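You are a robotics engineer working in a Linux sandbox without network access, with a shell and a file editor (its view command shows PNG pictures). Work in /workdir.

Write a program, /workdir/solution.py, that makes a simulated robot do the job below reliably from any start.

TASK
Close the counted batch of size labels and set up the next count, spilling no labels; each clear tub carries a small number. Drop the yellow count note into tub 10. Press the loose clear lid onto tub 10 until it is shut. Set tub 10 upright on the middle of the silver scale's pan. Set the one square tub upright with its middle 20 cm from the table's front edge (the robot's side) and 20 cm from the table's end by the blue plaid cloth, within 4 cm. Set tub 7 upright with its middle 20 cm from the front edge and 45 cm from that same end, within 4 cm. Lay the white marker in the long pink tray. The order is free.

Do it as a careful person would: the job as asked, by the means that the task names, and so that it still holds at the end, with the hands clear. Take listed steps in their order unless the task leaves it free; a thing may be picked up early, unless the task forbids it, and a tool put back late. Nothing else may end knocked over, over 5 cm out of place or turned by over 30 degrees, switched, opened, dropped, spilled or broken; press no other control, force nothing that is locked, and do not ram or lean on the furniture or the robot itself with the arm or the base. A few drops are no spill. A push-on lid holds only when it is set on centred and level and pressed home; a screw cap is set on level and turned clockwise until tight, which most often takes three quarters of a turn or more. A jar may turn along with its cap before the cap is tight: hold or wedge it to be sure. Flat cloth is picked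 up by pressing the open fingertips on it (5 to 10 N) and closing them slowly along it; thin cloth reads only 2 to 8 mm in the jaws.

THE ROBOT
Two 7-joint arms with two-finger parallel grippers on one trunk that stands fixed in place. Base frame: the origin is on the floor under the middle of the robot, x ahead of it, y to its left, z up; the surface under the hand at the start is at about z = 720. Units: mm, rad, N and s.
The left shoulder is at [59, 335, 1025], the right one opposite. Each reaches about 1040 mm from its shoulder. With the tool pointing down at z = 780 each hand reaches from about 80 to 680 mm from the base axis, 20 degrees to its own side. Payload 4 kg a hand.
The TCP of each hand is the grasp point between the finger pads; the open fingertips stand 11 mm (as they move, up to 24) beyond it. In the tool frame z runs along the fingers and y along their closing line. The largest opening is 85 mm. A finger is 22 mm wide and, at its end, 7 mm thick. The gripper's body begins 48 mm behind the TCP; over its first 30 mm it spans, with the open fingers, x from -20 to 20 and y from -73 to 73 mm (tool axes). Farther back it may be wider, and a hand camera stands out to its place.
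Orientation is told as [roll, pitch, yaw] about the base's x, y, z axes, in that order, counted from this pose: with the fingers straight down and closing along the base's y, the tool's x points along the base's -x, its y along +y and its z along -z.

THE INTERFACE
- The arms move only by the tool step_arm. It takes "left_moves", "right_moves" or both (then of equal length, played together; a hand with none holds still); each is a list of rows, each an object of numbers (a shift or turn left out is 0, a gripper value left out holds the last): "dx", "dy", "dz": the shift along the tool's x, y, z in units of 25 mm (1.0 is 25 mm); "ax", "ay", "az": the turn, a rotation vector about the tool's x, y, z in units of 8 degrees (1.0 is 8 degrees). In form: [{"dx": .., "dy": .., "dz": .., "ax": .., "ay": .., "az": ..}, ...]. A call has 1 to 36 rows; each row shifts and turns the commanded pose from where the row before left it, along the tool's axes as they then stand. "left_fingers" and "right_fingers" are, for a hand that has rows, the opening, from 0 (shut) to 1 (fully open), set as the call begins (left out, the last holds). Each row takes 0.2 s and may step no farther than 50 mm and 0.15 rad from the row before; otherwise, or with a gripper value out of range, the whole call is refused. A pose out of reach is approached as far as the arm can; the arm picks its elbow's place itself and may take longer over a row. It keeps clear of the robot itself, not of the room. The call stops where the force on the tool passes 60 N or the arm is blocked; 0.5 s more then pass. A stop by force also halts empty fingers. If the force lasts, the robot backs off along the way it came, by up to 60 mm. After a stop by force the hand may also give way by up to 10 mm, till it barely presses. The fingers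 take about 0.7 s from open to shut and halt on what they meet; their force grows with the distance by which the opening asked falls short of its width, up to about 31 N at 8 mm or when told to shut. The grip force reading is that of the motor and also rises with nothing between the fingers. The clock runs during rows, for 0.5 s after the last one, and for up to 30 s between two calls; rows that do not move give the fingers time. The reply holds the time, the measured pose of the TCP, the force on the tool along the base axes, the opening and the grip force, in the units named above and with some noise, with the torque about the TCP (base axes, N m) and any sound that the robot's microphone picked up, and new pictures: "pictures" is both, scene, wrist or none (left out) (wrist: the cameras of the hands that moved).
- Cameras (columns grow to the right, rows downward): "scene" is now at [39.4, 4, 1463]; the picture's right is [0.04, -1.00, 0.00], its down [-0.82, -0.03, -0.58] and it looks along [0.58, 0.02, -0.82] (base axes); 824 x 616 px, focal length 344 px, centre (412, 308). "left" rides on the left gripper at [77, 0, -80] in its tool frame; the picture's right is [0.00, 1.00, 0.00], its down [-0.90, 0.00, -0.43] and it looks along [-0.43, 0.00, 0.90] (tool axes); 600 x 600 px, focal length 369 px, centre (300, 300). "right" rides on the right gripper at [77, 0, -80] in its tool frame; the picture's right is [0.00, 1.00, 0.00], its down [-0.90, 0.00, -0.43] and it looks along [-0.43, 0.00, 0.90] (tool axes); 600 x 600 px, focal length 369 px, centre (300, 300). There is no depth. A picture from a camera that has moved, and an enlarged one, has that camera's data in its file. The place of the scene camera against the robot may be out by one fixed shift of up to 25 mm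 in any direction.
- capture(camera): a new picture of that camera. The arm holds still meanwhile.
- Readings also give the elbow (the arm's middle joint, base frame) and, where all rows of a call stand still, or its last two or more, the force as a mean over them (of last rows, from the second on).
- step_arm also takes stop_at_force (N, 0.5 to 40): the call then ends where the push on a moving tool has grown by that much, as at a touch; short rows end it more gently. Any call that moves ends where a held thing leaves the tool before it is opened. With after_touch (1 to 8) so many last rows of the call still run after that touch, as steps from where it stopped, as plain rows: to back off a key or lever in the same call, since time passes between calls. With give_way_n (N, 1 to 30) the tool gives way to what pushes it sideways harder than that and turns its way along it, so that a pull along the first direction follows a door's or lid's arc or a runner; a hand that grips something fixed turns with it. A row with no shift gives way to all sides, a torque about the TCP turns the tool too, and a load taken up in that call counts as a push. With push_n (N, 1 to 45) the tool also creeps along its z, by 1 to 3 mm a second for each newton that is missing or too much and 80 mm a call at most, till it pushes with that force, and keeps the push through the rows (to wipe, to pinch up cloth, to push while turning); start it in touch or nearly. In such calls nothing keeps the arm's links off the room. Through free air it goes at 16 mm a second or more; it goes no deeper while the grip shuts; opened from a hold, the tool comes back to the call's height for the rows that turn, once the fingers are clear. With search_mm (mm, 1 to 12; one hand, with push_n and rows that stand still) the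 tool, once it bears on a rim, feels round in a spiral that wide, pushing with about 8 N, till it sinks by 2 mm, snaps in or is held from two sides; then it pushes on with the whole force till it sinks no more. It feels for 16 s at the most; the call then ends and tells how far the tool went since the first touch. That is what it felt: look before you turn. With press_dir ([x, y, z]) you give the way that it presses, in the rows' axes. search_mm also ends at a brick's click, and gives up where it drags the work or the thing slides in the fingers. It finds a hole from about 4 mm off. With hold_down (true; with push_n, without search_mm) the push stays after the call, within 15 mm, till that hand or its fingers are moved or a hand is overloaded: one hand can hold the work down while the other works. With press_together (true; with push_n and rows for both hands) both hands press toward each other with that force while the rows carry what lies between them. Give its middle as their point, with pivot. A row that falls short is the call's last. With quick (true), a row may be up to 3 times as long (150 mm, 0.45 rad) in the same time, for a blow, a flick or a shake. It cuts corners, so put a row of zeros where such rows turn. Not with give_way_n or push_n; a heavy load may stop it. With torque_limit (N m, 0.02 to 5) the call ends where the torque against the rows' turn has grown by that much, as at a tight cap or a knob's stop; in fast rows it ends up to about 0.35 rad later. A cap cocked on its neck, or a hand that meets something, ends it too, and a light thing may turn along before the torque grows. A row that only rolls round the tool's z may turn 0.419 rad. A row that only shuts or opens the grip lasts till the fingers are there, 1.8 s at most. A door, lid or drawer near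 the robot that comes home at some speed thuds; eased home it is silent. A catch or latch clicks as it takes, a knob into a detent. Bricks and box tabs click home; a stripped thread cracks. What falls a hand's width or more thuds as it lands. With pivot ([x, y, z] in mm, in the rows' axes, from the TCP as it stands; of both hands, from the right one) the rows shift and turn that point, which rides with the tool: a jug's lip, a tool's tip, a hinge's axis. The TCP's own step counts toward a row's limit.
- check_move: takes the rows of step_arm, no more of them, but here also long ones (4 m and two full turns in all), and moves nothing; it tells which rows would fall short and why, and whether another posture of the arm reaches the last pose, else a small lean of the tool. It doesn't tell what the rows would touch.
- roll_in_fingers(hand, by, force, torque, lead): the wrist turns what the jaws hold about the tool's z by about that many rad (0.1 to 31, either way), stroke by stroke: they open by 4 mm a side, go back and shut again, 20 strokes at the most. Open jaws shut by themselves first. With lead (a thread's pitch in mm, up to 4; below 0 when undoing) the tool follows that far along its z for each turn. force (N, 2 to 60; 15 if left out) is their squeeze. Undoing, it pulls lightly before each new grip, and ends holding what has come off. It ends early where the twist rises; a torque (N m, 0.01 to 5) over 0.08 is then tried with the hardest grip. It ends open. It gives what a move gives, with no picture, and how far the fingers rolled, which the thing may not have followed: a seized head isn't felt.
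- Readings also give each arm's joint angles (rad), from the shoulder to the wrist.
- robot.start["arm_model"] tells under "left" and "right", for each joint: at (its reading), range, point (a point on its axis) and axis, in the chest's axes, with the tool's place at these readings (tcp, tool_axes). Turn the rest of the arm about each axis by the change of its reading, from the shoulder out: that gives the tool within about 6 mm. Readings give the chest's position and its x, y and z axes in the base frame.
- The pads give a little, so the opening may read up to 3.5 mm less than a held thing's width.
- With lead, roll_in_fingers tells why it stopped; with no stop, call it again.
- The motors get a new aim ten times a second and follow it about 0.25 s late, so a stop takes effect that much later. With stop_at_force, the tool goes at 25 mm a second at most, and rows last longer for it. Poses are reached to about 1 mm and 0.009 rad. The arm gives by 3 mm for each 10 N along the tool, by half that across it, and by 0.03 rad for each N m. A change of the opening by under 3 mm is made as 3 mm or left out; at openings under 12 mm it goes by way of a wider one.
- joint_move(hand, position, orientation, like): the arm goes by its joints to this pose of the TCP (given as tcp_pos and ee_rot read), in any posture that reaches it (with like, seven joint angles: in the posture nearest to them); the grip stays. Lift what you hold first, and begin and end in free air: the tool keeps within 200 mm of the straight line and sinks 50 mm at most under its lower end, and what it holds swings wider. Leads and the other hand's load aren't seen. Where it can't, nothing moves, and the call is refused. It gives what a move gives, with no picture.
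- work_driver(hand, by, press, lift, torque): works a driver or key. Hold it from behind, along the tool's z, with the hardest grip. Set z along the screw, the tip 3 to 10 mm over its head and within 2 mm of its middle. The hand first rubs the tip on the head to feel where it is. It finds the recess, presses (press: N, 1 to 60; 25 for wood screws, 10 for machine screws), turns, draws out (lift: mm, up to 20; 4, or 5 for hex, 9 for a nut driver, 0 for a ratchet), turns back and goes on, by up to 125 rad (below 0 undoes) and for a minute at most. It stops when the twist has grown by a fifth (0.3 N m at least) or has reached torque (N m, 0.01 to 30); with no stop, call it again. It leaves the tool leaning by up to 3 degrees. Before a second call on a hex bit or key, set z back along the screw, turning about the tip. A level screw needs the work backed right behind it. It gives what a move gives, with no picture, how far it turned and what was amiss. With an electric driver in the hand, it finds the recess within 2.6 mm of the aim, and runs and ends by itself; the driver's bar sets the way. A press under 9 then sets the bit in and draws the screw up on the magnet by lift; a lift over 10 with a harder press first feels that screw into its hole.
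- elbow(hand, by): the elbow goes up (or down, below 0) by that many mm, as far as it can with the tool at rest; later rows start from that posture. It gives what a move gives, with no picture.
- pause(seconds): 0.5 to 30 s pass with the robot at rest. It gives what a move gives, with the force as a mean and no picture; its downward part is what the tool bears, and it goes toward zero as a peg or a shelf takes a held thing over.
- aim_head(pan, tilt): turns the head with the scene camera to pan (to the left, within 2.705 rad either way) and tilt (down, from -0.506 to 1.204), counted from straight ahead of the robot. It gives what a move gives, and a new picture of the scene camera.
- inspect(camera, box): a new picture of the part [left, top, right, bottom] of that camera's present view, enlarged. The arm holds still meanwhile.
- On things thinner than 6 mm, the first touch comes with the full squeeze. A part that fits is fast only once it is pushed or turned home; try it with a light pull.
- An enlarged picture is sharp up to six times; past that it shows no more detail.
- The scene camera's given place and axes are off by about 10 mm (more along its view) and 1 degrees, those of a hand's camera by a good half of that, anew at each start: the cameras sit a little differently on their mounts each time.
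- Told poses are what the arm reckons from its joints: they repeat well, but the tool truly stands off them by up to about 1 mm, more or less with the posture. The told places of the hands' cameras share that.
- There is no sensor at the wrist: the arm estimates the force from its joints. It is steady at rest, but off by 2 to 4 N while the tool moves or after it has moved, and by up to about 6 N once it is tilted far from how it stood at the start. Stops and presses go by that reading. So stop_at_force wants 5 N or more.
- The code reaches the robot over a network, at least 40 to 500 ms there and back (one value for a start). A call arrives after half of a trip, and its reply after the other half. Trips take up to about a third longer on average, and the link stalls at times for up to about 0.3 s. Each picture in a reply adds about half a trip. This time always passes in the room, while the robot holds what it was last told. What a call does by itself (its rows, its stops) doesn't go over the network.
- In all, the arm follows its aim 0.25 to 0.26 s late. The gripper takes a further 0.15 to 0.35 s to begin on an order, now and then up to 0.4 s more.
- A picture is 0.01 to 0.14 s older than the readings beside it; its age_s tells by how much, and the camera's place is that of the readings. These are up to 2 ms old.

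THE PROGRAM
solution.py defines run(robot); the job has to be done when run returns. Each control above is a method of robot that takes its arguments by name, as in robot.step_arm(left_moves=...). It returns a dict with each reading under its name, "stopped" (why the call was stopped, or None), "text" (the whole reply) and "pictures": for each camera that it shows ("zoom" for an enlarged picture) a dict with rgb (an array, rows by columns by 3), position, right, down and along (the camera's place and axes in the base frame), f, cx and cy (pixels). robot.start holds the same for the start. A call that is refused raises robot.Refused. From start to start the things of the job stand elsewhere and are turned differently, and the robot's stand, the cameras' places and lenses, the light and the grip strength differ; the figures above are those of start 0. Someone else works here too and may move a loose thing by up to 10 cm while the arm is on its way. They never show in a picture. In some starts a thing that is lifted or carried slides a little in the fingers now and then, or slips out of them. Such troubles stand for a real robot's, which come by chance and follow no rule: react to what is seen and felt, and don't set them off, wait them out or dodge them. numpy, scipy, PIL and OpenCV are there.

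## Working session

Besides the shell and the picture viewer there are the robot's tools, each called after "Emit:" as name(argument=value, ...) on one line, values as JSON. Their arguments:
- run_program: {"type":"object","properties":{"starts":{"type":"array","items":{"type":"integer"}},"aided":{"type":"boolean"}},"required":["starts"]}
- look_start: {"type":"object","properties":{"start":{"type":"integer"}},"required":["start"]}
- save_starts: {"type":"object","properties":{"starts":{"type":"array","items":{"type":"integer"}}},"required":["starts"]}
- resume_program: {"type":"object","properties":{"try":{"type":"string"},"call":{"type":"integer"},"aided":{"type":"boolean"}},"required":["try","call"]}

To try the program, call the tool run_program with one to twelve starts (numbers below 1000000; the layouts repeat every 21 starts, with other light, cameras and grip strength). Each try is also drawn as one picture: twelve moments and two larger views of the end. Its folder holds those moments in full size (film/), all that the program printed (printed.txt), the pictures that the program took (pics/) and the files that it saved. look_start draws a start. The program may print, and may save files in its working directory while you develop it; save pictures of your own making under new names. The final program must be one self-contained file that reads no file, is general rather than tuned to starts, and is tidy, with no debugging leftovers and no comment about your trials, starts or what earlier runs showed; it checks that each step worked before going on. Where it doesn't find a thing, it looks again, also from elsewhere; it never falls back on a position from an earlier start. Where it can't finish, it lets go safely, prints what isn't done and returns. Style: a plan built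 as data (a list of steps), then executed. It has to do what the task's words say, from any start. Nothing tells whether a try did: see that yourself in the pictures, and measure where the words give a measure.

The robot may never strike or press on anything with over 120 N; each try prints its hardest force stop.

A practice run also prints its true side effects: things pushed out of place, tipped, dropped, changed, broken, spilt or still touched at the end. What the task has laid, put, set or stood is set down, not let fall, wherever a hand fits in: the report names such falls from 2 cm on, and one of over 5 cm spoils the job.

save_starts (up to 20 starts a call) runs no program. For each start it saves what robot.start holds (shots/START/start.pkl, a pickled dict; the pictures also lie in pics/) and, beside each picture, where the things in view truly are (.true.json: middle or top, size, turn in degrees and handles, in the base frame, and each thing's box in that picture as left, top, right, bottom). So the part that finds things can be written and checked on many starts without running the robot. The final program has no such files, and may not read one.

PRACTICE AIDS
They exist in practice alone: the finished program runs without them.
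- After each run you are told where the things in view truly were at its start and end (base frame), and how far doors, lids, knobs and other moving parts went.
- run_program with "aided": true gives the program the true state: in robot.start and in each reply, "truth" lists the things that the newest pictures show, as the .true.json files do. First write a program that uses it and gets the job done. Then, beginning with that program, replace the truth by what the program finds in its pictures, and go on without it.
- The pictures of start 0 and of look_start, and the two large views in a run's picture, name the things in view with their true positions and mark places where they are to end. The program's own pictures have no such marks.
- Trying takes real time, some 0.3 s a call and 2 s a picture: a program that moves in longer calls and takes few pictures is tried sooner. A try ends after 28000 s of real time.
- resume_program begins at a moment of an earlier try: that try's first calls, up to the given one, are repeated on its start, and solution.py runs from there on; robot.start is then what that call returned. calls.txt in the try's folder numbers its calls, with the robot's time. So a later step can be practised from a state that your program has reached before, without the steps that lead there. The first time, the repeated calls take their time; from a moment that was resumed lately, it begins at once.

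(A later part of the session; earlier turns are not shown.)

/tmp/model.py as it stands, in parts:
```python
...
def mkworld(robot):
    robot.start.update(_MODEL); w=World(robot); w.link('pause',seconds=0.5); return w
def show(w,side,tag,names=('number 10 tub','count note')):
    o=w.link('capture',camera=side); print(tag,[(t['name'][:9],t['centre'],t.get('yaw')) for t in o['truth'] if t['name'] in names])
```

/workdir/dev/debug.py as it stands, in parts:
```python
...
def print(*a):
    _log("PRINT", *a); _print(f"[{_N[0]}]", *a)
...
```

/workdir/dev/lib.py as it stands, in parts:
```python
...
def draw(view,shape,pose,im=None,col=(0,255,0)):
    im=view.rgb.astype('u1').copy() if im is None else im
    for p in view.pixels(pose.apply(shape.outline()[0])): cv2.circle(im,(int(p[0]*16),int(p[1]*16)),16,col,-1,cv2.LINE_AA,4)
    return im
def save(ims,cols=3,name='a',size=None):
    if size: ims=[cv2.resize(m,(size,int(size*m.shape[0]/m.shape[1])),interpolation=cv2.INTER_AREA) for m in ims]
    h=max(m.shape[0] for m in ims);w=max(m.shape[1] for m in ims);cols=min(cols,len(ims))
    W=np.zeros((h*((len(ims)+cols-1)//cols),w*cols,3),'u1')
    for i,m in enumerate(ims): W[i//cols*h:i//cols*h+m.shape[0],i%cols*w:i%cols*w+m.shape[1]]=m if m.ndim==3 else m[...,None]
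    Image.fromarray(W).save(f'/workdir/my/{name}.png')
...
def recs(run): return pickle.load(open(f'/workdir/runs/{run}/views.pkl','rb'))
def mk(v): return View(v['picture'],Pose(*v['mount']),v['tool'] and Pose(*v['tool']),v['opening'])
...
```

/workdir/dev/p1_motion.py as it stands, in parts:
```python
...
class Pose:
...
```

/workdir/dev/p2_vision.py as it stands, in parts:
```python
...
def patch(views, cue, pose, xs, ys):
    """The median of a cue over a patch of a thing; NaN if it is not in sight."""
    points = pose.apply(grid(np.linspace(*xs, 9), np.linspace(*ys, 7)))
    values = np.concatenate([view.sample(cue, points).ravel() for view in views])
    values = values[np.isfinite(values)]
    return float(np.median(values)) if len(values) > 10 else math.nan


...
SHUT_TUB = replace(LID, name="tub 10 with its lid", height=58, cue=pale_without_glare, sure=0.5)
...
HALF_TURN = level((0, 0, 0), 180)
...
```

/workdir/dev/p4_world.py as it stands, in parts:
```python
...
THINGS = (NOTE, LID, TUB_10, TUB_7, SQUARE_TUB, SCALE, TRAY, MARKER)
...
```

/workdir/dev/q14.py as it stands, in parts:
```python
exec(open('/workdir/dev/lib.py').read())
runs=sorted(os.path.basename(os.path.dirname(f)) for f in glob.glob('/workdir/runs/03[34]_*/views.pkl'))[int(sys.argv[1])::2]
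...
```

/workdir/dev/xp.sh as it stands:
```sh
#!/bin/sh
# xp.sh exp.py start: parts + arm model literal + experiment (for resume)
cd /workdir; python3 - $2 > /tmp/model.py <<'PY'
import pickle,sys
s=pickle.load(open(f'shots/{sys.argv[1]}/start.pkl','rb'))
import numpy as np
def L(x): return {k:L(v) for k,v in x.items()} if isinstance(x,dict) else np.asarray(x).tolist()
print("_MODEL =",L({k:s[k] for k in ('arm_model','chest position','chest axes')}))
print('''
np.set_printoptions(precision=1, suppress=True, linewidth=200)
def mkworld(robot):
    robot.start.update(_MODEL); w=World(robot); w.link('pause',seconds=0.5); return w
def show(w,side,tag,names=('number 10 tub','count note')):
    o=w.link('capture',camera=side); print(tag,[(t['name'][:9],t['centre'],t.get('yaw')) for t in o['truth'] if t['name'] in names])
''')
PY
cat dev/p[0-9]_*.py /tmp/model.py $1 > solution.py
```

Emit:
run_program(starts=[1051,1055,1057,1058,1059])

```text
start 1051: the program ran to its end; ended at 576 s after 299 calls; force stops 0; side effects: none; picture: runs/035_start1051/film.png
truly, at the start (base frame, mm): count note middle [540.0, 310.0, 721.0], its own corners [[511.0, 323.0, 722.0], [526.0, 282.0, 722.0], [569.0, 297.0, 720.0], [554.0, 338.0, 720.0]], 100% lying open; number 10 tub middle [482.0, 89.0, 749.0], turned 14.0 degrees; kitchen scale pan top [488.0, -250.0, 738.0], turned -90.0 degrees; marker pen middle [734.0, 58.0, 727.0], turned -37.0 degrees; pen tray top [625.0, -185.0, 724.0], turned -90.0 degrees; number 7 tub middle [828.0, -34.0, 742.0], turned -101.0 degrees; square number 8 tub middle [750.0, 256.0, 756.0], turned -90.0 degrees; kitchen scale middle [470.0, -250.0, 729.0], turned -90.0 degrees; tub lid middle [500.0, -70.0, 723.0], turned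 -90.0 degrees; kitchen scale tare button middle [384.0, -305.0, 739.0], slid to -0.0 (shut 0.0, open 2.0); long pink tray middle [625.0, -185.0, 725.0], turned -90.0 degrees; xxxl size label middle [692.0, 232.0, 728.0], its own corners [[699.0, 244.0, 730.0], [686.0, 243.0, 725.0], [685.0, 220.0, 726.0], [698.0, 220.0, 733.0]], 100% lying open; xxxl size label middle [700.0, 264.0, 729.0], its own corners [[709.0, 274.0, 730.0], [695.0, 277.0, 729.0], [691.0, 253.0, 728.0], [704.0, 251.0, 730.0]], 100% lying open; xxxl size label middle [698.0, 293.0, 727.0], its own corners [[703.0, 306.0, 725.0], [689.0, 304.0, 725.0], [692.0, 280.0, 727.0], [706.0, 282.0, 728.0]], 100% lying open; xxxl size label middle [705.0, 286.0, 730.0], its own corners [[709.0, 272.0, 731.0], [718.0, 282.0, 733.0], [702.0, 299.0, 728.0], [692.0, 289.0, 728.0]], 100% lying open; xxxl size label middle [698.0, 224.0, 729.0], its own corners [[694.0, 237.0, 727.0], [707.0, 235.0, 731.0], [703.0, 211.0, 731.0], [690.0, 213.0, 728.0]], 100% lying open
truly, at the end (base frame, mm): count note middle [503.0, -209.0, 766.0], its own corners [[530.0, -192.0, 761.0], [519.0, -225.0, 788.0], [477.0, -227.0, 770.0], [487.0, -194.0, 743.0]], 80% lying open; number 10 tub middle [487.0, -251.0, 767.0], turned -1.0 degrees; kitchen scale pan top [488.0, -250.0, 738.0], turned -90.0 degrees; marker pen middle [628.0, -188.0, 731.0], turned 1.0 degrees; pen tray top [625.0, -185.0, 724.0], turned -90.0 degrees; number 7 tub middle [530.0, 100.0, 742.0], turned -101.0 degrees; square number 8 tub middle [533.0, 351.0, 756.0], turned -90.0 degrees; xxxl size label middle [494.0, 400.0, 728.0], its own corners [[484.0, 410.0, 727.0], [481.0, 396.0, 728.0], [504.0, 391.0, 729.0], [507.0, 404.0, 728.0]], 100%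 lying open; xxxl size label middle [477.0, 386.0, 726.0], its own corners [[483.0, 398.0, 725.0], [469.0, 398.0, 725.0], [470.0, 374.0, 727.0], [484.0, 374.0, 728.0]], 100% lying open; xxxl size label middle [483.0, 381.0, 729.0], its own corners [[486.0, 368.0, 731.0], [496.0, 378.0, 731.0], [479.0, 395.0, 727.0], [469.0, 385.0, 727.0]], 100% lying open; xxxl size label middle [498.0, 396.0, 727.0], its own corners [[510.0, 389.0, 728.0], [498.0, 382.0, 727.0], [485.0, 402.0, 727.0], [497.0, 410.0, 726.0]], 100% lying open; xxxl size label middle [513.0, 405.0, 729.0], its own corners [[501.0, 412.0, 729.0], [501.0, 398.0, 730.0], [525.0, 398.0, 728.0], [525.0, 412.0, 727.0]], 100% lying open; xxxl size label middle [509.0, 391.0, 730.0], its own corners [[523.0, 389.0, 729.0], [514.0, 378.0, 729.0], [495.0, 393.0, 731.0], [504.0, 404.0, 732.0]], 100% lying open; xxxl size label middle [499.0, 392.0, 726.0], its own corners [[487.0, 399.0, 726.0], [487.0, 385.0, 726.0], [511.0, 385.0, 726.0], [511.0, 399.0, 726.0]], 100% lying open; xxxl size label middle [492.0, 378.0, 729.0], its own corners [[502.0, 368.0, 729.0], [506.0, 381.0, 730.0], [483.0, 388.0, 728.0], [479.0, 374.0, 729.0]], 100% lying open; xxxl size label middle [495.0, 376.0, 728.0], its own corners [[483.0, 370.0, 729.0], [494.0, 362.0, 729.0], [508.0, 381.0, 729.0], [497.0, 390.0, 729.0]], 100% lying open
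truly, parts that move: kitchen scale tare button slides from 0 (shut) to 2 (open) mm: -0 at the start, -0 to -0 on the way, -0 at the end
[102] press the lid onto tub 10: tub 10 is no longer where it was
[227] set the square tub in its place: what the left hand held has left its fingers
[299] All steps are done.
calls 299 cpu 32

start 1055: the program ran to its end; ended at 472 s after 247 calls; force stops 0; side effects: none; picture: runs/035_start1055/film.png
truly, at the start (base frame, mm): count note middle [540.0, 210.0, 721.0], its own corners [[511.0, 223.0, 722.0], [526.0, 182.0, 722.0], [569.0, 197.0, 720.0], [554.0, 238.0, 720.0]], 100% lying open; number 10 tub middle [495.0, -28.0, 749.0], turned -91.0 degrees; kitchen scale pan top [488.0, -350.0, 738.0], turned -90.0 degrees; marker pen middle [734.0, -42.0, 727.0], turned -37.0 degrees; pen tray top [625.0, -285.0, 724.0], turned -90.0 degrees; number 7 tub middle [828.0, -134.0, 742.0], turned -101.0 degrees; square number 8 tub middle [750.0, 156.0, 756.0], turned -90.0 degrees; kitchen scale middle [470.0, -350.0, 729.0], turned -90.0 degrees; long pink tray middle [625.0, -285.0, 725.0], turned -90.0 degrees; kitchen scale tare button middle [384.0, -405.0, 739.0], slid to -0.0 (shut 0.0, open 2.0); tub lid middle [500.0, -170.0, 723.0], turned -90.0 degrees; filled mailing bag middle [720.0, -463.0, 765.0]; count slip middle [626.0, -103.0, 724.0], its own corners [[615.0, -95.0, 725.0], [620.0, -116.0, 725.0], [638.0, -112.0, 725.0], [633.0, -90.0, 725.0]], 100% lying open; tape tag middle [683.0, -90.0, 721.0], turned -72.0 degrees; sack of cloth offcuts middle [821.0, -424.0, 770.0], turned -90.0 degrees; xxxl size label middle [692.0, 132.0, 728.0], its own corners [[698.0, 144.0,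 730.0], [686.0, 143.0, 725.0], [685.0, 120.0, 726.0], [698.0, 120.0, 733.0]], 100% lying open
truly, at the end (base frame, mm): count note middle [507.0, -354.0, 751.0], its own corners [[479.0, -339.0, 752.0], [521.0, -327.0, 742.0], [535.0, -370.0, 749.0], [493.0, -382.0, 760.0]], 100% lying open; number 10 tub middle [488.0, -351.0, 767.0], turned -92.0 degrees; kitchen scale pan top [488.0, -350.0, 738.0], turned -90.0 degrees; marker pen middle [627.0, -288.0, 731.0], turned 1.0 degrees; pen tray top [625.0, -285.0, 724.0], turned -90.0 degrees; number 7 tub middle [532.0, -2.0, 742.0], turned -101.0 degrees; square number 8 tub middle [533.0, 249.0, 756.0], turned -90.0 degrees; tub lid middle [488.0, -351.0, 795.0], turned -91.0 degrees; kitchen scale tare button middle [384.0, -405.0, 739.0], slid to -0.0 (shut 0.0, open 2.0); kitchen scale middle [470.0, -350.0, 729.0], turned -90.0 degrees; xxxl size label middle [513.0, 304.0, 729.0], its own corners [[500.0, 310.0, 729.0], [502.0, 296.0, 730.0], [526.0, 299.0, 728.0], [524.0, 312.0, 727.0]], 100% lying open; xxxl size label middle [480.0, 286.0, 727.0], its own corners [[485.0, 299.0, 725.0], [471.0, 297.0, 725.0], [475.0, 273.0, 727.0], [488.0, 276.0, 728.0]], 100% lying open; xxxl size label middle [509.0, 290.0, 730.0], its own corners [[523.0, 289.0, 729.0], [515.0, 277.0, 729.0], [495.0, 290.0, 731.0], [503.0, 302.0, 732.0]], 100% lying open; xxxl size label middle [501.0, 291.0, 726.0], its own corners [[489.0, 299.0, 726.0], [489.0, 285.0, 726.0], [513.0, 284.0, 726.0], [513.0, 298.0, 726.0]], 100% lying open; xxxl size label middle [486.0, 280.0, 730.0], its own corners [[490.0, 267.0, 731.0], [500.0, 277.0, 732.0], [483.0, 293.0, 728.0], [473.0, 283.0, 728.0]], 100% lying open; xxxl size label middle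 [532.0, 300.0, 730.0], its own corners [[542.0, 309.0, 728.0], [528.0, 313.0, 726.0], [521.0, 290.0, 731.0], [535.0, 287.0, 733.0]], 100% lying open
truly, parts that move: kitchen scale tare button slides from 0 (shut) to 2 (open) mm: -0 at the start, -0 to -0 on the way, -0 at the end
[247] All steps are done.
calls 247 cpu 30

start 1057: the program ran to its end; ended at 483 s after 252 calls; force stops 0; side effects: none; picture: runs/035_start1057/film.png
truly, at the start (base frame, mm): count note middle [490.0, 310.0, 721.0], its own corners [[461.0, 323.0, 722.0], [476.0, 282.0, 722.0], [519.0, 297.0, 720.0], [504.0, 338.0, 720.0]], 100% lying open; number 10 tub middle [380.0, 99.0, 749.0], turned -123.0 degrees; kitchen scale pan top [438.0, -250.0, 738.0], turned -90.0 degrees; marker pen middle [684.0, 58.0, 727.0], turned -37.0 degrees; pen tray top [576.0, -185.0, 724.0], turned -90.0 degrees; number 7 tub middle [778.0, -34.0, 742.0], turned -101.0 degrees; square number 8 tub middle [699.0, 257.0, 756.0], turned -90.0 degrees; tub lid middle [450.0, -70.0, 723.0], turned -90.0 degrees; long pink tray middle [576.0, -185.0, 725.0], turned -90.0 degrees; count slip middle [577.0, -3.0, 724.0], its own corners [[565.0, 5.0, 725.0], [570.0, -16.0, 725.0], [588.0, -11.0, 725.0], [583.0, 10.0, 725.0]], 100% lying open; tape tag middle [633.0, 10.0, 721.0], turned -72.0 degrees; kitchen scale middle [420.0, -250.0, 729.0], turned -90.0 degrees; eraser middle [704.0, 12.0, 723.0], turned -57.0 degrees; stray blank label middle [702.0, 42.0, 721.0], its own corners [[690.0, 35.0, 721.0], [702.0, 28.0, 721.0], [714.0, 50.0, 721.0], [701.0, 56.0, 721.0]], 100% lying open; xxxl size label middle [642.0, 232.0, 728.0], its own corners [[648.0, 244.0,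 730.0], [636.0, 244.0, 725.0], [635.0, 220.0, 726.0], [648.0, 220.0, 733.0]], 100% lying open; xxxl size label middle [650.0, 264.0, 729.0], its own corners [[659.0, 274.0, 730.0], [645.0, 277.0, 729.0], [641.0, 253.0, 728.0], [654.0, 251.0, 730.0]], 100% lying open
truly, at the end (base frame, mm): count note middle [481.0, -283.0, 763.0], its own corners [[457.0, -286.0, 784.0], [459.0, -272.0, 742.0], [504.0, -281.0, 742.0], [502.0, -294.0, 784.0]], 42% lying open; number 10 tub middle [439.0, -251.0, 767.0], turned -89.0 degrees; kitchen scale pan top [438.0, -250.0, 738.0], turned -90.0 degrees; marker pen middle [575.0, -190.0, 731.0], turned -1.0 degrees; pen tray top [574.0, -185.0, 724.0], turned -90.0 degrees; number 7 tub middle [481.0, 99.0, 742.0], turned -101.0 degrees; square number 8 tub middle [480.0, 349.0, 756.0], turned -90.0 degrees; xxxl size label middle [444.0, 399.0, 728.0], its own corners [[434.0, 408.0, 727.0], [431.0, 394.0, 728.0], [454.0, 389.0, 729.0], [457.0, 403.0, 728.0]], 100% lying open; xxxl size label middle [462.0, 403.0, 729.0], its own corners [[449.0, 410.0, 729.0], [450.0, 396.0, 730.0], [474.0, 397.0, 728.0], [473.0, 411.0, 727.0]], 100% lying open; xxxl size label middle [457.0, 389.0, 730.0], its own corners [[471.0, 388.0, 729.0], [463.0, 377.0, 729.0], [443.0, 390.0, 731.0], [451.0, 402.0, 732.0]], 100% lying open; xxxl size label middle [480.0, 400.0, 730.0], its own corners [[492.0, 408.0, 729.0], [479.0, 413.0, 726.0], [469.0, 392.0, 731.0], [482.0, 387.0, 734.0]], 100% lying open; xxxl size label middle [428.0, 386.0, 727.0], its own corners [[433.0, 398.0, 725.0], [419.0, 396.0, 725.0], [423.0, 373.0, 727.0], [436.0, 375.0, 728.0]], 100% lying open; xxxl size label middle [434.0, 380.0, 730.0], its own corners [[438.0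, 366.0, 731.0], [448.0, 376.0, 732.0], [431.0, 393.0, 728.0], [421.0, 383.0, 728.0]], 100% lying open; xxxl size label middle [449.0, 391.0, 726.0], its own corners [[437.0, 398.0, 726.0], [437.0, 384.0, 726.0], [461.0, 384.0, 726.0], [461.0, 398.0, 726.0]], 100% lying open; xxxl size label middle [491.0, 404.0, 729.0], its own corners [[501.0, 413.0, 727.0], [504.0, 401.0, 732.0], [481.0, 394.0, 731.0], [478.0, 407.0, 726.0]], 100% lying open; xxxl size label middle [468.0, 392.0, 727.0], its own corners [[464.0, 378.0, 728.0], [478.0, 382.0, 727.0], [472.0, 405.0, 727.0], [458.0, 402.0, 728.0]], 100% lying open
truly, parts that move: kitchen scale tare button slides from 0 (shut) to 2 (open) mm: -0 at the start, -0 to -0 on the way, -0 at the end
[252] All steps are done.
calls 252 cpu 31

start 1058: the program ran to its end; ended at 663 s after 295 calls; force stops 0; side effects: none; picture: runs/035_start1058/film.png
truly, at the start (base frame, mm): count note middle [590.0, 310.0, 721.0], its own corners [[561.0, 323.0, 722.0], [576.0, 281.0, 722.0], [619.0, 297.0, 720.0], [604.0, 338.0, 720.0]], 100% lying open; number 10 tub middle [487.0, 70.0, 749.0], turned 99.0 degrees; kitchen scale pan top [538.0, -250.0, 738.0], turned -90.0 degrees; marker pen middle [784.0, 58.0, 727.0], turned -37.0 degrees; pen tray top [675.0, -185.0, 724.0], turned -90.0 degrees; number 7 tub middle [878.0, -34.0, 742.0], turned -101.0 degrees; work table top [765.0, -300.0, 720.0], turned -90.0 degrees; square number 8 tub middle [800.0, 256.0, 756.0], turned -90.0 degrees; kitchen scale middle [520.0, -250.0, 729.0], turned -90.0 degrees; tub lid middle [550.0, -70.0, 723.0], turned -90.0 degrees; kitchen scale tare button middle [434.0, -305.0, 739.0], slid to -0.0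 (shut 0.0, open 2.0); long pink tray middle [675.0, -185.0, 725.0], turned -90.0 degrees
truly, at the end (base frame, mm): count note middle [577.0, -229.0, 767.0], its own corners [[608.0, -226.0, 761.0], [586.0, -248.0, 791.0], [546.0, -234.0, 773.0], [569.0, -212.0, 742.0]], 72% lying open; number 10 tub middle [541.0, -250.0, 767.0], turned 90.0 degrees; kitchen scale pan top [538.0, -250.0, 738.0], turned -90.0 degrees; marker pen middle [676.0, -187.0, 731.0], turned 0.0 degrees; pen tray top [675.0, -185.0, 724.0], turned -90.0 degrees; number 7 tub middle [580.0, 100.0, 742.0], turned -101.0 degrees; work table top [765.0, -300.0, 720.0], turned -90.0 degrees; square number 8 tub middle [581.0, 349.0, 756.0], turned -90.0 degrees; xxxl size label middle [529.0, 386.0, 727.0], its own corners [[534.0, 399.0, 725.0], [520.0, 396.0, 725.0], [524.0, 373.0, 727.0], [538.0, 375.0, 728.0]], 100% lying open; xxxl size label middle [545.0, 399.0, 728.0], its own corners [[535.0, 408.0, 727.0], [532.0, 394.0, 728.0], [556.0, 390.0, 729.0], [559.0, 403.0, 728.0]], 100% lying open; xxxl size label middle [536.0, 380.0, 730.0], its own corners [[539.0, 366.0, 731.0], [549.0, 376.0, 732.0], [532.0, 393.0, 728.0], [522.0, 383.0, 728.0]], 100% lying open; xxxl size label middle [532.0, 375.0, 726.0], its own corners [[543.0, 368.0, 726.0], [531.0, 362.0, 728.0], [521.0, 383.0, 725.0], [533.0, 389.0, 726.0]], 100% lying open; xxxl size label middle [563.0, 404.0, 729.0], its own corners [[551.0, 410.0, 729.0], [551.0, 396.0, 730.0], [575.0, 397.0, 728.0], [575.0, 411.0, 727.0]], 100% lying open; kitchen scale tare button middle [434.0, -305.0, 739.0], slid to -0.0 (shut 0.0, open 2.0); xxxl size label middle [559.0, 390.0, 730.0], its own corners [[572.0, 389.0, 730.0], [564.0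, 377.0, 729.0], [545.0, 391.0, 731.0], [553.0, 402.0, 732.0]], 100% lying open; xxxl size label middle [550.0, 391.0, 726.0], its own corners [[538.0, 398.0, 726.0], [538.0, 384.0, 726.0], [562.0, 384.0, 726.0], [562.0, 398.0, 726.0]], 100% lying open
truly, parts that move: kitchen scale tare button slides from 0 (shut) to 2 (open) mm: -0 at the start, -0 to -0 on the way, -0 at the end
[181] set tub 10 on the scale: tub 10 with its lid is no longer where it was
[189] set tub 10 on the scale: tub 10 with its lid is no longer where it was
[197] set tub 10 on the scale: tub 10 with its lid is no longer where it was
[266] set tub 10 on the scale: tub 10 with its lid is no longer where it was
[295] All steps are done.
calls 295 cpu 33

start 1059: the program ran to its end; ended at 460 s after 268 calls; force stops 0; side effects: none; picture: runs/035_start1059/film.png
truly, at the start (base frame, mm): count note middle [540.0, 210.0, 721.0], its own corners [[511.0, 223.0, 722.0], [526.0, 182.0, 722.0], [569.0, 197.0, 720.0], [554.0, 238.0, 720.0]], 100% lying open; number 10 tub middle [507.0, -11.0, 749.0], turned 4.0 degrees; kitchen scale pan top [488.0, -350.0, 738.0], turned -90.0 degrees; marker pen middle [734.0, -42.0, 727.0], turned -37.0 degrees; pen tray top [625.0, -285.0, 724.0], turned -90.0 degrees; number 7 tub middle [828.0, -134.0, 742.0], turned -101.0 degrees; square number 8 tub middle [750.0, 156.0, 756.0], turned -90.0 degrees; kitchen scale middle [470.0, -350.0, 729.0], turned -90.0 degrees; xxxl size label middle [697.0, 193.0, 727.0], its own corners [[703.0, 206.0, 725.0], [689.0, 204.0, 725.0], [692.0, 180.0, 727.0], [706.0, 182.0, 728.0]], 100% lying open; xxxl size label middle [700.0, 164.0, 729.0], its own corners [[709.0, 174.0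, 730.0], [695.0, 177.0, 729.0], [691.0, 153.0, 728.0], [704.0, 151.0, 730.0]], 100% lying open; xxxl size label middle [692.0, 132.0, 728.0], its own corners [[698.0, 144.0, 730.0], [686.0, 143.0, 725.0], [685.0, 120.0, 726.0], [698.0, 120.0, 733.0]], 100% lying open; xxxl size label middle [705.0, 186.0, 730.0], its own corners [[709.0, 172.0, 731.0], [718.0, 182.0, 733.0], [702.0, 199.0, 728.0], [692.0, 189.0, 728.0]], 100% lying open; xxxl size label middle [707.0, 158.0, 731.0], its own corners [[699.0, 147.0, 732.0], [693.0, 159.0, 732.0], [715.0, 169.0, 730.0], [721.0, 156.0, 730.0]], 100% lying open; xxl size label middle [701.0, 148.0, 727.0], its own corners [[703.0, 134.0, 726.0], [690.0, 140.0, 725.0], [699.0, 162.0, 728.0], [712.0, 156.0, 728.0]], 100% lying open; xxxl size label middle [698.0, 124.0, 729.0], its own corners [[694.0, 137.0, 727.0], [707.0, 135.0, 731.0], [703.0, 111.0, 731.0], [690.0, 113.0, 728.0]], 100% lying open; xxxl size label middle [711.0, 157.0, 732.0], its own corners [[698.0, 154.0, 733.0], [707.0, 144.0, 734.0], [725.0, 160.0, 730.0], [715.0, 171.0, 731.0]], 100% lying open
truly, at the end (base frame, mm): number 10 tub middle [487.0, -349.0, 767.0], turned 1.0 degrees; kitchen scale pan top [488.0, -350.0, 738.0], turned -90.0 degrees; marker pen middle [628.0, -287.0, 731.0], turned 1.0 degrees; pen tray top [625.0, -285.0, 724.0], turned -90.0 degrees; number 7 tub middle [527.0, -1.0, 742.0], turned -101.0 degrees; square number 8 tub middle [531.0, 248.0, 756.0], turned -90.0 degrees; tub lid middle [487.0, -349.0, 795.0], turned -180.0 degrees; kitchen scale tare button middle [384.0, -405.0, 739.0], slid to -0.0 (shut 0.0, open 2.0); kitchen scale middle [470.0, -350.0, 729.0], turned -90.0 degrees; xxxl size label middle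 [498.0, 296.0, 728.0], its own corners [[488.0, 305.0, 727.0], [485.0, 292.0, 728.0], [508.0, 287.0, 729.0], [511.0, 300.0, 728.0]], 100% lying open; xxxl size label middle [516.0, 300.0, 729.0], its own corners [[503.0, 306.0, 729.0], [504.0, 292.0, 730.0], [528.0, 293.0, 729.0], [527.0, 307.0, 727.0]], 100% lying open; xxxl size label middle [502.0, 292.0, 727.0], its own corners [[514.0, 286.0, 728.0], [503.0, 278.0, 727.0], [490.0, 299.0, 726.0], [502.0, 306.0, 726.0]], 100% lying open; xxxl size label middle [480.0, 283.0, 726.0], its own corners [[485.0, 296.0, 725.0], [471.0, 293.0, 725.0], [475.0, 270.0, 727.0], [489.0, 273.0, 728.0]], 100% lying open; xxxl size label middle [487.0, 279.0, 729.0], its own corners [[490.0, 265.0, 731.0], [500.0, 275.0, 731.0], [484.0, 292.0, 726.0], [474.0, 283.0, 727.0]], 100% lying open; xxxl size label middle [513.0, 288.0, 730.0], its own corners [[526.0, 286.0, 730.0], [518.0, 275.0, 729.0], [499.0, 289.0, 731.0], [507.0, 300.0, 732.0]], 100% lying open; xxxl size label middle [493.0, 248.0, 754.0], its own corners [[485.0, 237.0, 755.0], [479.0, 250.0, 754.0], [501.0, 260.0, 753.0], [507.0, 247.0, 754.0]], 100% lying open
truly, parts that move: kitchen scale tare button slides from 0 (shut) to 2 (open) mm: -0 at the start, -0 to -0 on the way, -0 at the end
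[198] set the square tub in its place: the left hand met something on its way down
[268] All steps are done.
calls 268 cpu 31
```

```bash
cd /workdir && dev/lg.sh 035_start1051 80 112; echo ...; dev/lg.sh 035_start1051 212 240; echo; echo 1058; dev/lg.sh 035_start1058 170 190 f;  echo 1059; dev/lg.sh 035_start1059 184 212
```

```text
[80] l 1 f1.0 [431.4 70.5 909.6] [0 15 -160] w 85.3 
[81] fit tub 10 [481.3 88.8 776.5] yaw -75.6 s 0.99 v 1.00 
[81] ===== press the lid onto tub 10
[82] joint l 0 [450.2 -88.3 899.8] [0 15 -160] w 85.3 
[83] l 2 [450.9 -88.3 856.9] [0 15 -160] w 85.3 
[84] fit the lid [499.9 -69.4 724] yaw 0.1 s 1.00 v 1.00 
[85] l 3 [441.1 -91.7 900.1] [0 15 -160] w 85.3 
[86] joint l 0 [430.9 70.8 909.4] [0 15 -160] w 85.3 
[87] fit tub 10 [481.4 88.9 776.5] yaw -75.6 s 0.99 v 1.00 
[88] joint l 0 [399.9 519.8 1040.4] [0 0 90] w 85.3 
[89] joint r 0 [499.9 -118.8 900] [0 0 -180] w 85.3 
[90] r 1 f0.31 [499.9 -118.9 900] [0 0 -180] w 26.0 
[91] r 2 [499.6 -119.4 854.7] [0 0 180] w 26.0 
[92] fit the lid [499.9 -69.4 724] yaw 0.1 s 1.00 v 0.88 
[93] r 3 [500.4 -119.1 780.1] [0 0 -180] w 26.0 
[94] r 3 s8 [499.6 -118.9 750.4] [0 0 -180] w 26.0 F [0.9, -1.8, 0.1] 
[95] r 5 s5 [500.4 -119.6 745.6] [-1 0 180] w 26.0 F [0.2, -0.8, 1.1] TOUCH5
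[96] r 1 [500.4 -119.6 745.6] [-1 0 180] w 26.0 
[97] r 1 f0.0 [500.5 -119.6 746.4] [0 0 180] w 12.0 
[98] r 1 [500.4 -119.5 746.4] [0 0 180] w 12.0 
[99] r 9 [500 -118.5 816.3] [-1 0 180] w 12.0 
[100] r 16 [432.6 76.1 818] [-1 1 104] w 12.0 
[101] r 3 [417.5 47.4 844.3] [0 0 104] w 12.0 
[102] fit tub 10 [480.1 87.7 776.5] yaw -74.2 s 0.12 v 0.51 
[102] fit the lid [463.2 59.5 822.1] yaw -75.8 tilt 0.8 s 0.81 v 0.33 
[102] PRINT press the lid onto tub 10: tub 10 is no longer where it was
[103] r 21 s8 [500 -120.2 843.8] [0 0 180] w 12.0 F [0.1, -0.5, -0.2] 
[104] r 33 s5 [499.6 -120 767.1] [0 0 180] w 11.6 F [0.1, -1.8, 1.1] TOUCH28
[105] r 1 f0.28 [499.6 -120 767] [0 0 180] w 23.2 
[106] r 1 [499.6 -120 767.1] [0 0 180] w 23.2 
[107] r 5 [500.3 -120.3 900.5] [0 0 180] w 23.2 
[108] r 1 f1.0 [499.9 -120.2 900.3] [0 0 180] w 85.3 
[109] r 3 [446 -69.4 856.6] [0 15 180] w 85.3 
[110] fit the lid [499.7 -76.1 724] yaw -0.4 s 1.00 v 1.00 
[111] r 3 [434.3 -69.8 900] [0 15 180] w 85.3 
[112] joint r 0 [400.4 -519.8 1040.2] [0 0 -90] w 85.3 
...
[212] r 3 [460.7 -302.4 870] [0 15 -100] w 85.3 
[213] fit the scale [470.7 -250.2 737.5] yaw -180.0 s 0.78 v 0.98 
[214] r 2 [479.1 -302.8 929] [0 15 -100] w 85.3 
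[215] fit tub 10 with its lid [488.1 -251 795.5] yaw -90.6 s 0.87 v 0.78 
[215] ===== set the square tub in its place
[216] joint r 0 [400 -520.6 1040] [0 0 -90] w 85.3 
[217] joint l 0 [741 309.8 923.6] [0 15 100] w 84.8 
[218] fit the square tub [750.8 256.6 791.2] yaw -89.9 s 0.78 v 1.00 
[219] l 1 f0.33 [740.9 310 924.1] [0 15 100] w 28.0 
[220] l 4 [653 255.9 904] [-11 0 90] w 28.0 
[221] fit the square tub [751.2 256.3 791.2] yaw -89.7 s 1.00 v 0.90 
[222] l 3 [667.2 255.5 829.5] [-11 0 90] w 28.0 
[223] l 4 s8 [673.5 256 796.3] [-11 0 91] w 28.0 F [0.6, -2.8, 0.5] 
[224] l 1 f0.0 [673.4 256.1 796.4] [-11 0 91] w 6.9 
[225] l 1 [673.3 256.1 796.4] [-11 0 91] w 6.9 
[226] l 3 [673.6 255.8 814.2] [-11 0 91] w 6.9 
[227] l 14 [522.4 259.9 814.7] [-11 0 90] w 0.0 F [1.7, -0.4, 0.8] LEFT9
[227] PRINT set the square tub in its place: what the left hand held has left its fingers
[228] l 1 f0.14 [522.6 259.9 814.9] [-11 0 90] w 12.0 
[229] l 1 [522.5 259.9 814.8] [-11 0 90] w 12.0 
[230] l 3 [510.4 259.6 899.7] [-12 0 90] w 12.0 
[231] l 1 f1.0 [510.5 259.4 899.9] [-11 0 90] w 85.3 
[232] l 3 [590.4 312.1 924.7] [0 15 100] w 85.3 
[233] fit the square tub [665.7 259.5 791.2] yaw -89.5 s 1.00 v 1.00 
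[234] l 2 [656.7 313.3 923.7] [0 15 100] w 85.3 
[235] fit the square tub [666 258 791.2] yaw -89.6 s 1.00 v 1.00 
[236] l 1 f0.33 [656.6 313.5 922.9] [0 15 100] w 28.0 
[237] l 4 [567.9 257.9 903.7] [-11 0 90] w 28.0 
[238] fit the square tub [666.1 257.4 791.2] yaw -89.5 s 1.00 v 0.90 
[239] l 3 [582 255.5 830.5] [-11 0 90] w 28.0 
[240] l 4 s8 [589.1 257.5 796] [-11 0 90] w 28.0 F [-0.6, -2.0, 1.4] 

1058
[176] fit the scale [520.2 -251.3 737.5] yaw -180.0 s 0.82 v 0.91 
[178] fit tub 10 with its lid [540.7 -250.5 795.5] yaw -0.2 s 0.93 v 0.56 
[181] fit tub 10 with its lid [542.3 -251.5 784.6] yaw -0.2 tilt 13.7 s 0.85 v 0.69 
[181] PRINT set tub 10 on the scale: tub 10 with its lid is no longer where it was
[184] fit the scale [521.5 -250.5 737.5] yaw 179.9 s 0.80 v 0.91 
[186] fit tub 10 with its lid [541.8 -250.3 795.5] yaw -0.2 s 0.95 v 0.54 
[189] fit tub 10 with its lid [547.7 -251.2 779.2] yaw -0.3 tilt 10.6 s 0.75 v 0.76 
[189] PRINT set tub 10 on the scale: tub 10 with its lid is no longer where it was
1059
[184] joint r 0 [399.8 -520.3 1040.2] [0 0 -90] w 85.1 
[185] joint l 0 [739.9 207.7 923.6] [0 15 100] w 85.1 
[186] fit the square tub [750.8 154.7 791.2] yaw -90.0 s 0.78 v 1.00 
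[187] l 1 f0.33 [739.9 208 923.9] [0 15 100] w 28.4 
[188] l 3 [653 155 904.6] [-11 0 90] w 28.4 
[189] fit the square tub [749.6 154.8 791.2] yaw -90.0 s 1.00 v 0.91 
[190] l 3 [665.1 154.4 829] [-11 0 90] w 28.4 
[191] l 4 s8 [673.1 155 795.7] [-11 0 90] w 28.4 F [0.6, -1.2, 1.3] 
[192] l 1 f0.0 [673.1 155.1 796] [-11 0 90] w 6.8 
[193] l 1 [673 155.1 796] [-11 0 90] w 6.8 
[194] l 3 [672.1 155.7 814.2] [-11 0 90] w 6.8 
[195] l 14 [456.6 248.2 813.7] [-11 0 90] w 5.9 
[196] l 1 [456.1 247.6 813.3] [-12 0 90] w 5.9 
[197] l 7 s5 [455.5 247.5 813.6] [-11 0 90] w 5.9 F [1.0, -0.9, 1.5] TOUCH3
[198] l 7 s5 [456 247.2 813.7] [-11 0 90] w 5.9 F [1.1, -1.3, 0.0] TOUCH2
[198] PRINT set the square tub in its place: the left hand met something on its way down
[199] l 16 s8 [671.3 154 813.3] [-11 0 90] w 5.9 F [-0.4, 0.4, 3.0] 
[200] l 6 s5 [671.7 153.6 813.5] [-11 0 90] w 5.9 F [1.0, -0.8, 0.5] TOUCH3
[201] l 1 f0.21 [671.4 153.7 813] [-11 0 90] w 18.0 
[202] l 1 [671.6 153.7 813.3] [-11 0 90] w 18.0 
[203] l 3 [660.3 154.1 900] [-11 0 90] w 18.0 
[204] l 1 f1.0 [660.5 153.7 900] [-11 0 90] w 85.1 
[205] l 3 [738.3 205.5 923] [0 15 100] w 85.1 
[206] fit the square tub [754.4 142.1 791.2] yaw -90.1 s 0.99 v 1.00 
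[207] l 1 f0.33 [738.5 205.7 923.4] [0 15 100] w 28.4 
[208] l 4 [656.4 142.1 905.3] [-11 0 90] w 28.4 
[209] fit the square tub [753.3 141.4 791.2] yaw -90.2 s 1.00 v 0.91 
[210] l 3 [669.3 141.7 829.4] [-11 0 90] w 28.4 
[211] l 4 s8 [676.3 141.9 795.2] [-11 0 90] w 28.4 F [1.1, -1.7, 1.2] 
[212] l 1 f0.0 [676.3 141.9 795.6] [-11 0 90] w 6.8 
```

```bash
cd /workdir && dev/lg.sh 035_start1051 113 135 f; dev/lg.sh 035_start1058 186 290 f | grep -v marker | head -30; cat > dev/show.py <<'E'
# show.py run:call ... -> my/a.png with the best fit of each thing
exec(open('/workdir/dev/lib.py').read())
SH={s.name:s for s in THINGS+(SHUT_TUB,)}
ims=[]; size=500; cols=3
for a in sys.argv[1:]:
    if a.startswith('s='): size=int(a[2:]); continue
    if a.startswith('c='): cols=int(a[2:]); continue
    run,ns=a.split(':'); R=recs(run)
    for n in ns.split(','):
        r=next(r for r in R if r['n']==int(n)); v=mk(r); im=v.rgb.astype('u1').copy()
        for name in {f[0] for f in r['fits']}&set(SH):
            f=max((f for f in r['fits'] if f[0]==name),key=lambda f:f[3][0]); im=draw(v,SH[name],Pose(f[1],f[2]),im)
        cv2.putText(im,n,(5,590),0,1,(255,255,0),2); ims.append(im)
save(ims,cols,'a',size)
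E
python3 dev/show.py 035_start1051:87,102,110 035_start1058:178,181,189
```

```text
[114] fit tub 10 [464.8 111.8 776.5] yaw -76.3 s 1.00 v 1.00 
[119] fit the lid [500.8 -75.7 724] yaw -0.4 s 1.00 v 0.86 
[129] fit tub 10 [463.1 112.3 776.5] yaw -75.8 s 1.00 v 0.50 
[129] fit the lid [436.7 128.3 824.6] yaw -76.8 tilt 0.1 s 0.95 v 0.28 
[186] fit tub 10 with its lid [541.8 -250.3 795.5] yaw -0.2 s 0.95 v 0.54 
[189] fit tub 10 with its lid [547.7 -251.2 779.2] yaw -0.3 tilt 10.6 s 0.75 v 0.76 
[189] PRINT set tub 10 on the scale: tub 10 with its lid is no longer where it was
[192] fit the scale [522 -250.7 737.5] yaw 179.9 s 0.80 v 0.92 
[194] fit tub 10 with its lid [541.9 -250.4 795.5] yaw -0.2 s 0.93 v 0.59 
[197] fit tub 10 with its lid [542.3 -251.6 784.7] yaw -0.2 tilt 14.0 s 0.82 v 0.72 
[197] PRINT set tub 10 on the scale: tub 10 with its lid is no longer where it was
[200] fit the scale [521.6 -250.3 737.5] yaw 180.0 s 0.80 v 0.95 
[202] fit tub 10 with its lid [541.9 -250.2 795.5] yaw -0.2 s 0.95 v 0.55 
[202] ===== set the square tub in its place
[205] fit the square tub [800.6 255.3 791.2] yaw -0.0 s 0.78 v 1.00 
[208] fit the square tub [799.8 255 791.2] yaw -0.0 s 0.99 v 0.91 
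[223] fit the square tub [582.4 348.2 791.2] yaw -0.3 s 1.00 v 1.00 
[223] ===== set tub 7 in its place
[226] fit tub 7 [879.1 -35.1 762.4] yaw -11.0 s 0.99 v 1.00 
[230] number 7
[235] fit tub 7 [878.8 -35.6 762.4] yaw -10.9 s 0.99 v 0.91 
[252] fit tub 7 [580.3 98.9 762.4] yaw -10.6 s 1.00 v 1.00 
[252] ===== drop the note into tub 10
[252] ===== press the lid onto tub 10
[255] fit the tray [675.8 -185.7 727.5] yaw -90.1 s 1.00 v 1.00 
[257] ===== set tub 10 on the scale
[261] fit the scale [520.3 -251.4 737.5] yaw 180.0 s 0.82 v 0.91 
[263] fit tub 10 with its lid [540.6 -250.6 795.5] yaw -0.3 s 0.93 v 0.59 
[266] fit tub 10 with its lid [542.2 -251.6 784.8] yaw -0.2 tilt 13.9 s 0.84 v 0.72 
[266] PRINT set tub 10 on the scale: tub 10 with its lid is no longer where it was
[269] fit the scale [521.7 -250.3 737.5] yaw 179.9 s 0.80 v 0.91 
[271] fit tub 10 with its lid [541.8 -250.3 795.5] yaw -0.3 s 0.86 v 0.64 
[271] ===== set the square tub in its place
[274] fit the square tub [582.5 348.1 791.2] yaw -0.4 s 1.00 v 1.00 
```

View /workdir/my/a.png

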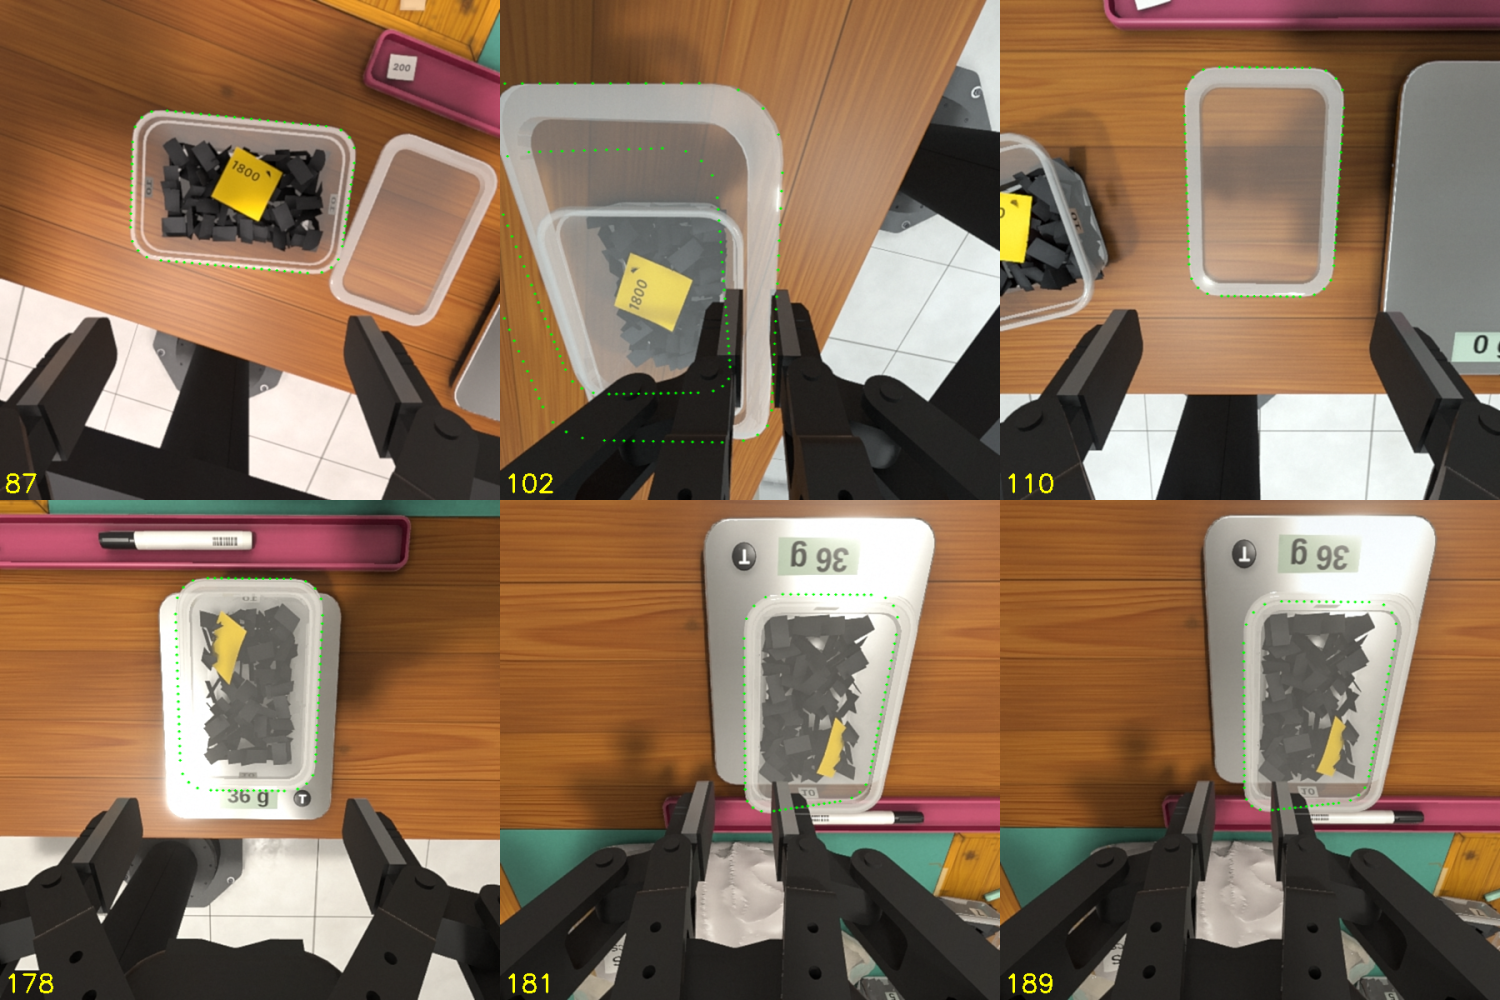

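```bash
cd /workdir && cat > dev/q16.py <<'E'
exec(open('/workdir/dev/lib.py').read())
for f in sorted(glob.glob('/workdir/runs/03[35]_*/views.pkl')):
    run=os.path.basename(os.path.dirname(f)); R=recs(run); out=[]; V=[mk(r) for r in R[:12]]
    for r in R[12:]:
        F=[f for f in r['fits'] if f[0]=='the scale']
        if F:
            f=max(F,key=lambda f:f[3][0]); p=Pose(f[1],f[2])
            if abs(p.yaw)<90: p=p@HALF_TURN
            vs=[[mk(r)]] if out else [V,[mk(r)]]
            for v in vs: out.append(' '.join(f"{patch(v,green,e,(72,100),(-25,25)):.3f}" for e in (p,p@HALF_TURN))+' b '+' '.join(f"{patch(v,bright,e,(81,91),(50,60)):.1f}" for e in (p,p@HALF_TURN)))
    print(run[4:],' | '.join(out[:4]))
E
python3 dev/q16.py; cat > dev/x2.py <<'E'
def run(robot):
    w=mkworld(robot)
    o=w.link('capture',camera='left'); print([t for t in o['truth'] if 'square' in t['name']]); print(o['left_tcp_pos'],o['left_grip_width'])
    print([t['centre'] for t in o['truth'] if 'label' in t['name'] and t['centre'][2]>745])
    o=w.link('capture',camera='scene')
E
dev/xp.sh dev/x2.py 4
```

```text
start1 
start17 -0.004 -0.035 b 4.5 5.1 | 0.002 -0.031 b 4.3 5.3 | -0.004 -0.030 b 4.4 5.4 | -0.001 -0.029 b 4.4 5.4
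start2 0.021 -0.017 b 4.0 4.7 | 0.013 -0.016 b 4.1 5.1 | 0.009 -0.015 b 4.1 5.1 | 0.010 -0.015 b 4.1 5.1
start4 0.008 -0.033 b 4.6 4.9 | -0.000 -0.031 b 4.5 5.1 | -0.012 -0.027 b 4.7 5.2 | -0.018 -0.027 b 4.7 5.1
start5 0.022 -0.016 b 4.7 4.9 | 0.018 -0.014 b 4.5 5.2 | -0.006 -0.010 b 5.1 5.3 | -0.006 -0.011 b 4.9 5.1
start6 0.045 0.004 b 4.6 4.8 | 0.041 0.009 b 4.2 5.1 | 0.020 0.013 b 4.6 5.1 | 0.017 0.013 b 4.6 5.1
start1051 0.047 0.008 b 4.8 5.1 | 0.047 0.014 b 4.6 5.3 | 0.043 0.016 b 4.7 5.4 | 0.043 0.015 b 4.7 5.4
start1055 0.016 -0.024 b 4.7 5.0 | 0.009 -0.023 b 4.4 5.1 | -0.013 -0.019 b 5.1 5.2 | -0.013 -0.020 b 4.9 5.2
start1057 0.009 -0.020 b 4.5 4.9 | 0.015 -0.018 b 4.4 5.3 | -0.003 -0.013 b 4.3 5.1 | -0.004 -0.013 b 4.3 5.1
start1058 0.026 -0.014 b 4.6 5.1 | 0.021 -0.013 b 4.6 5.3 | 0.009 -0.011 b 4.6 5.2 | 0.003 -0.011 b 4.6 5.3
start1059 0.041 -0.002 b 4.4 4.8 | 0.029 0.000 b 4.3 5.1 | 0.025 0.001 b 4.3 5.1 | 0.028 0.002 b 4.4 5.1
```

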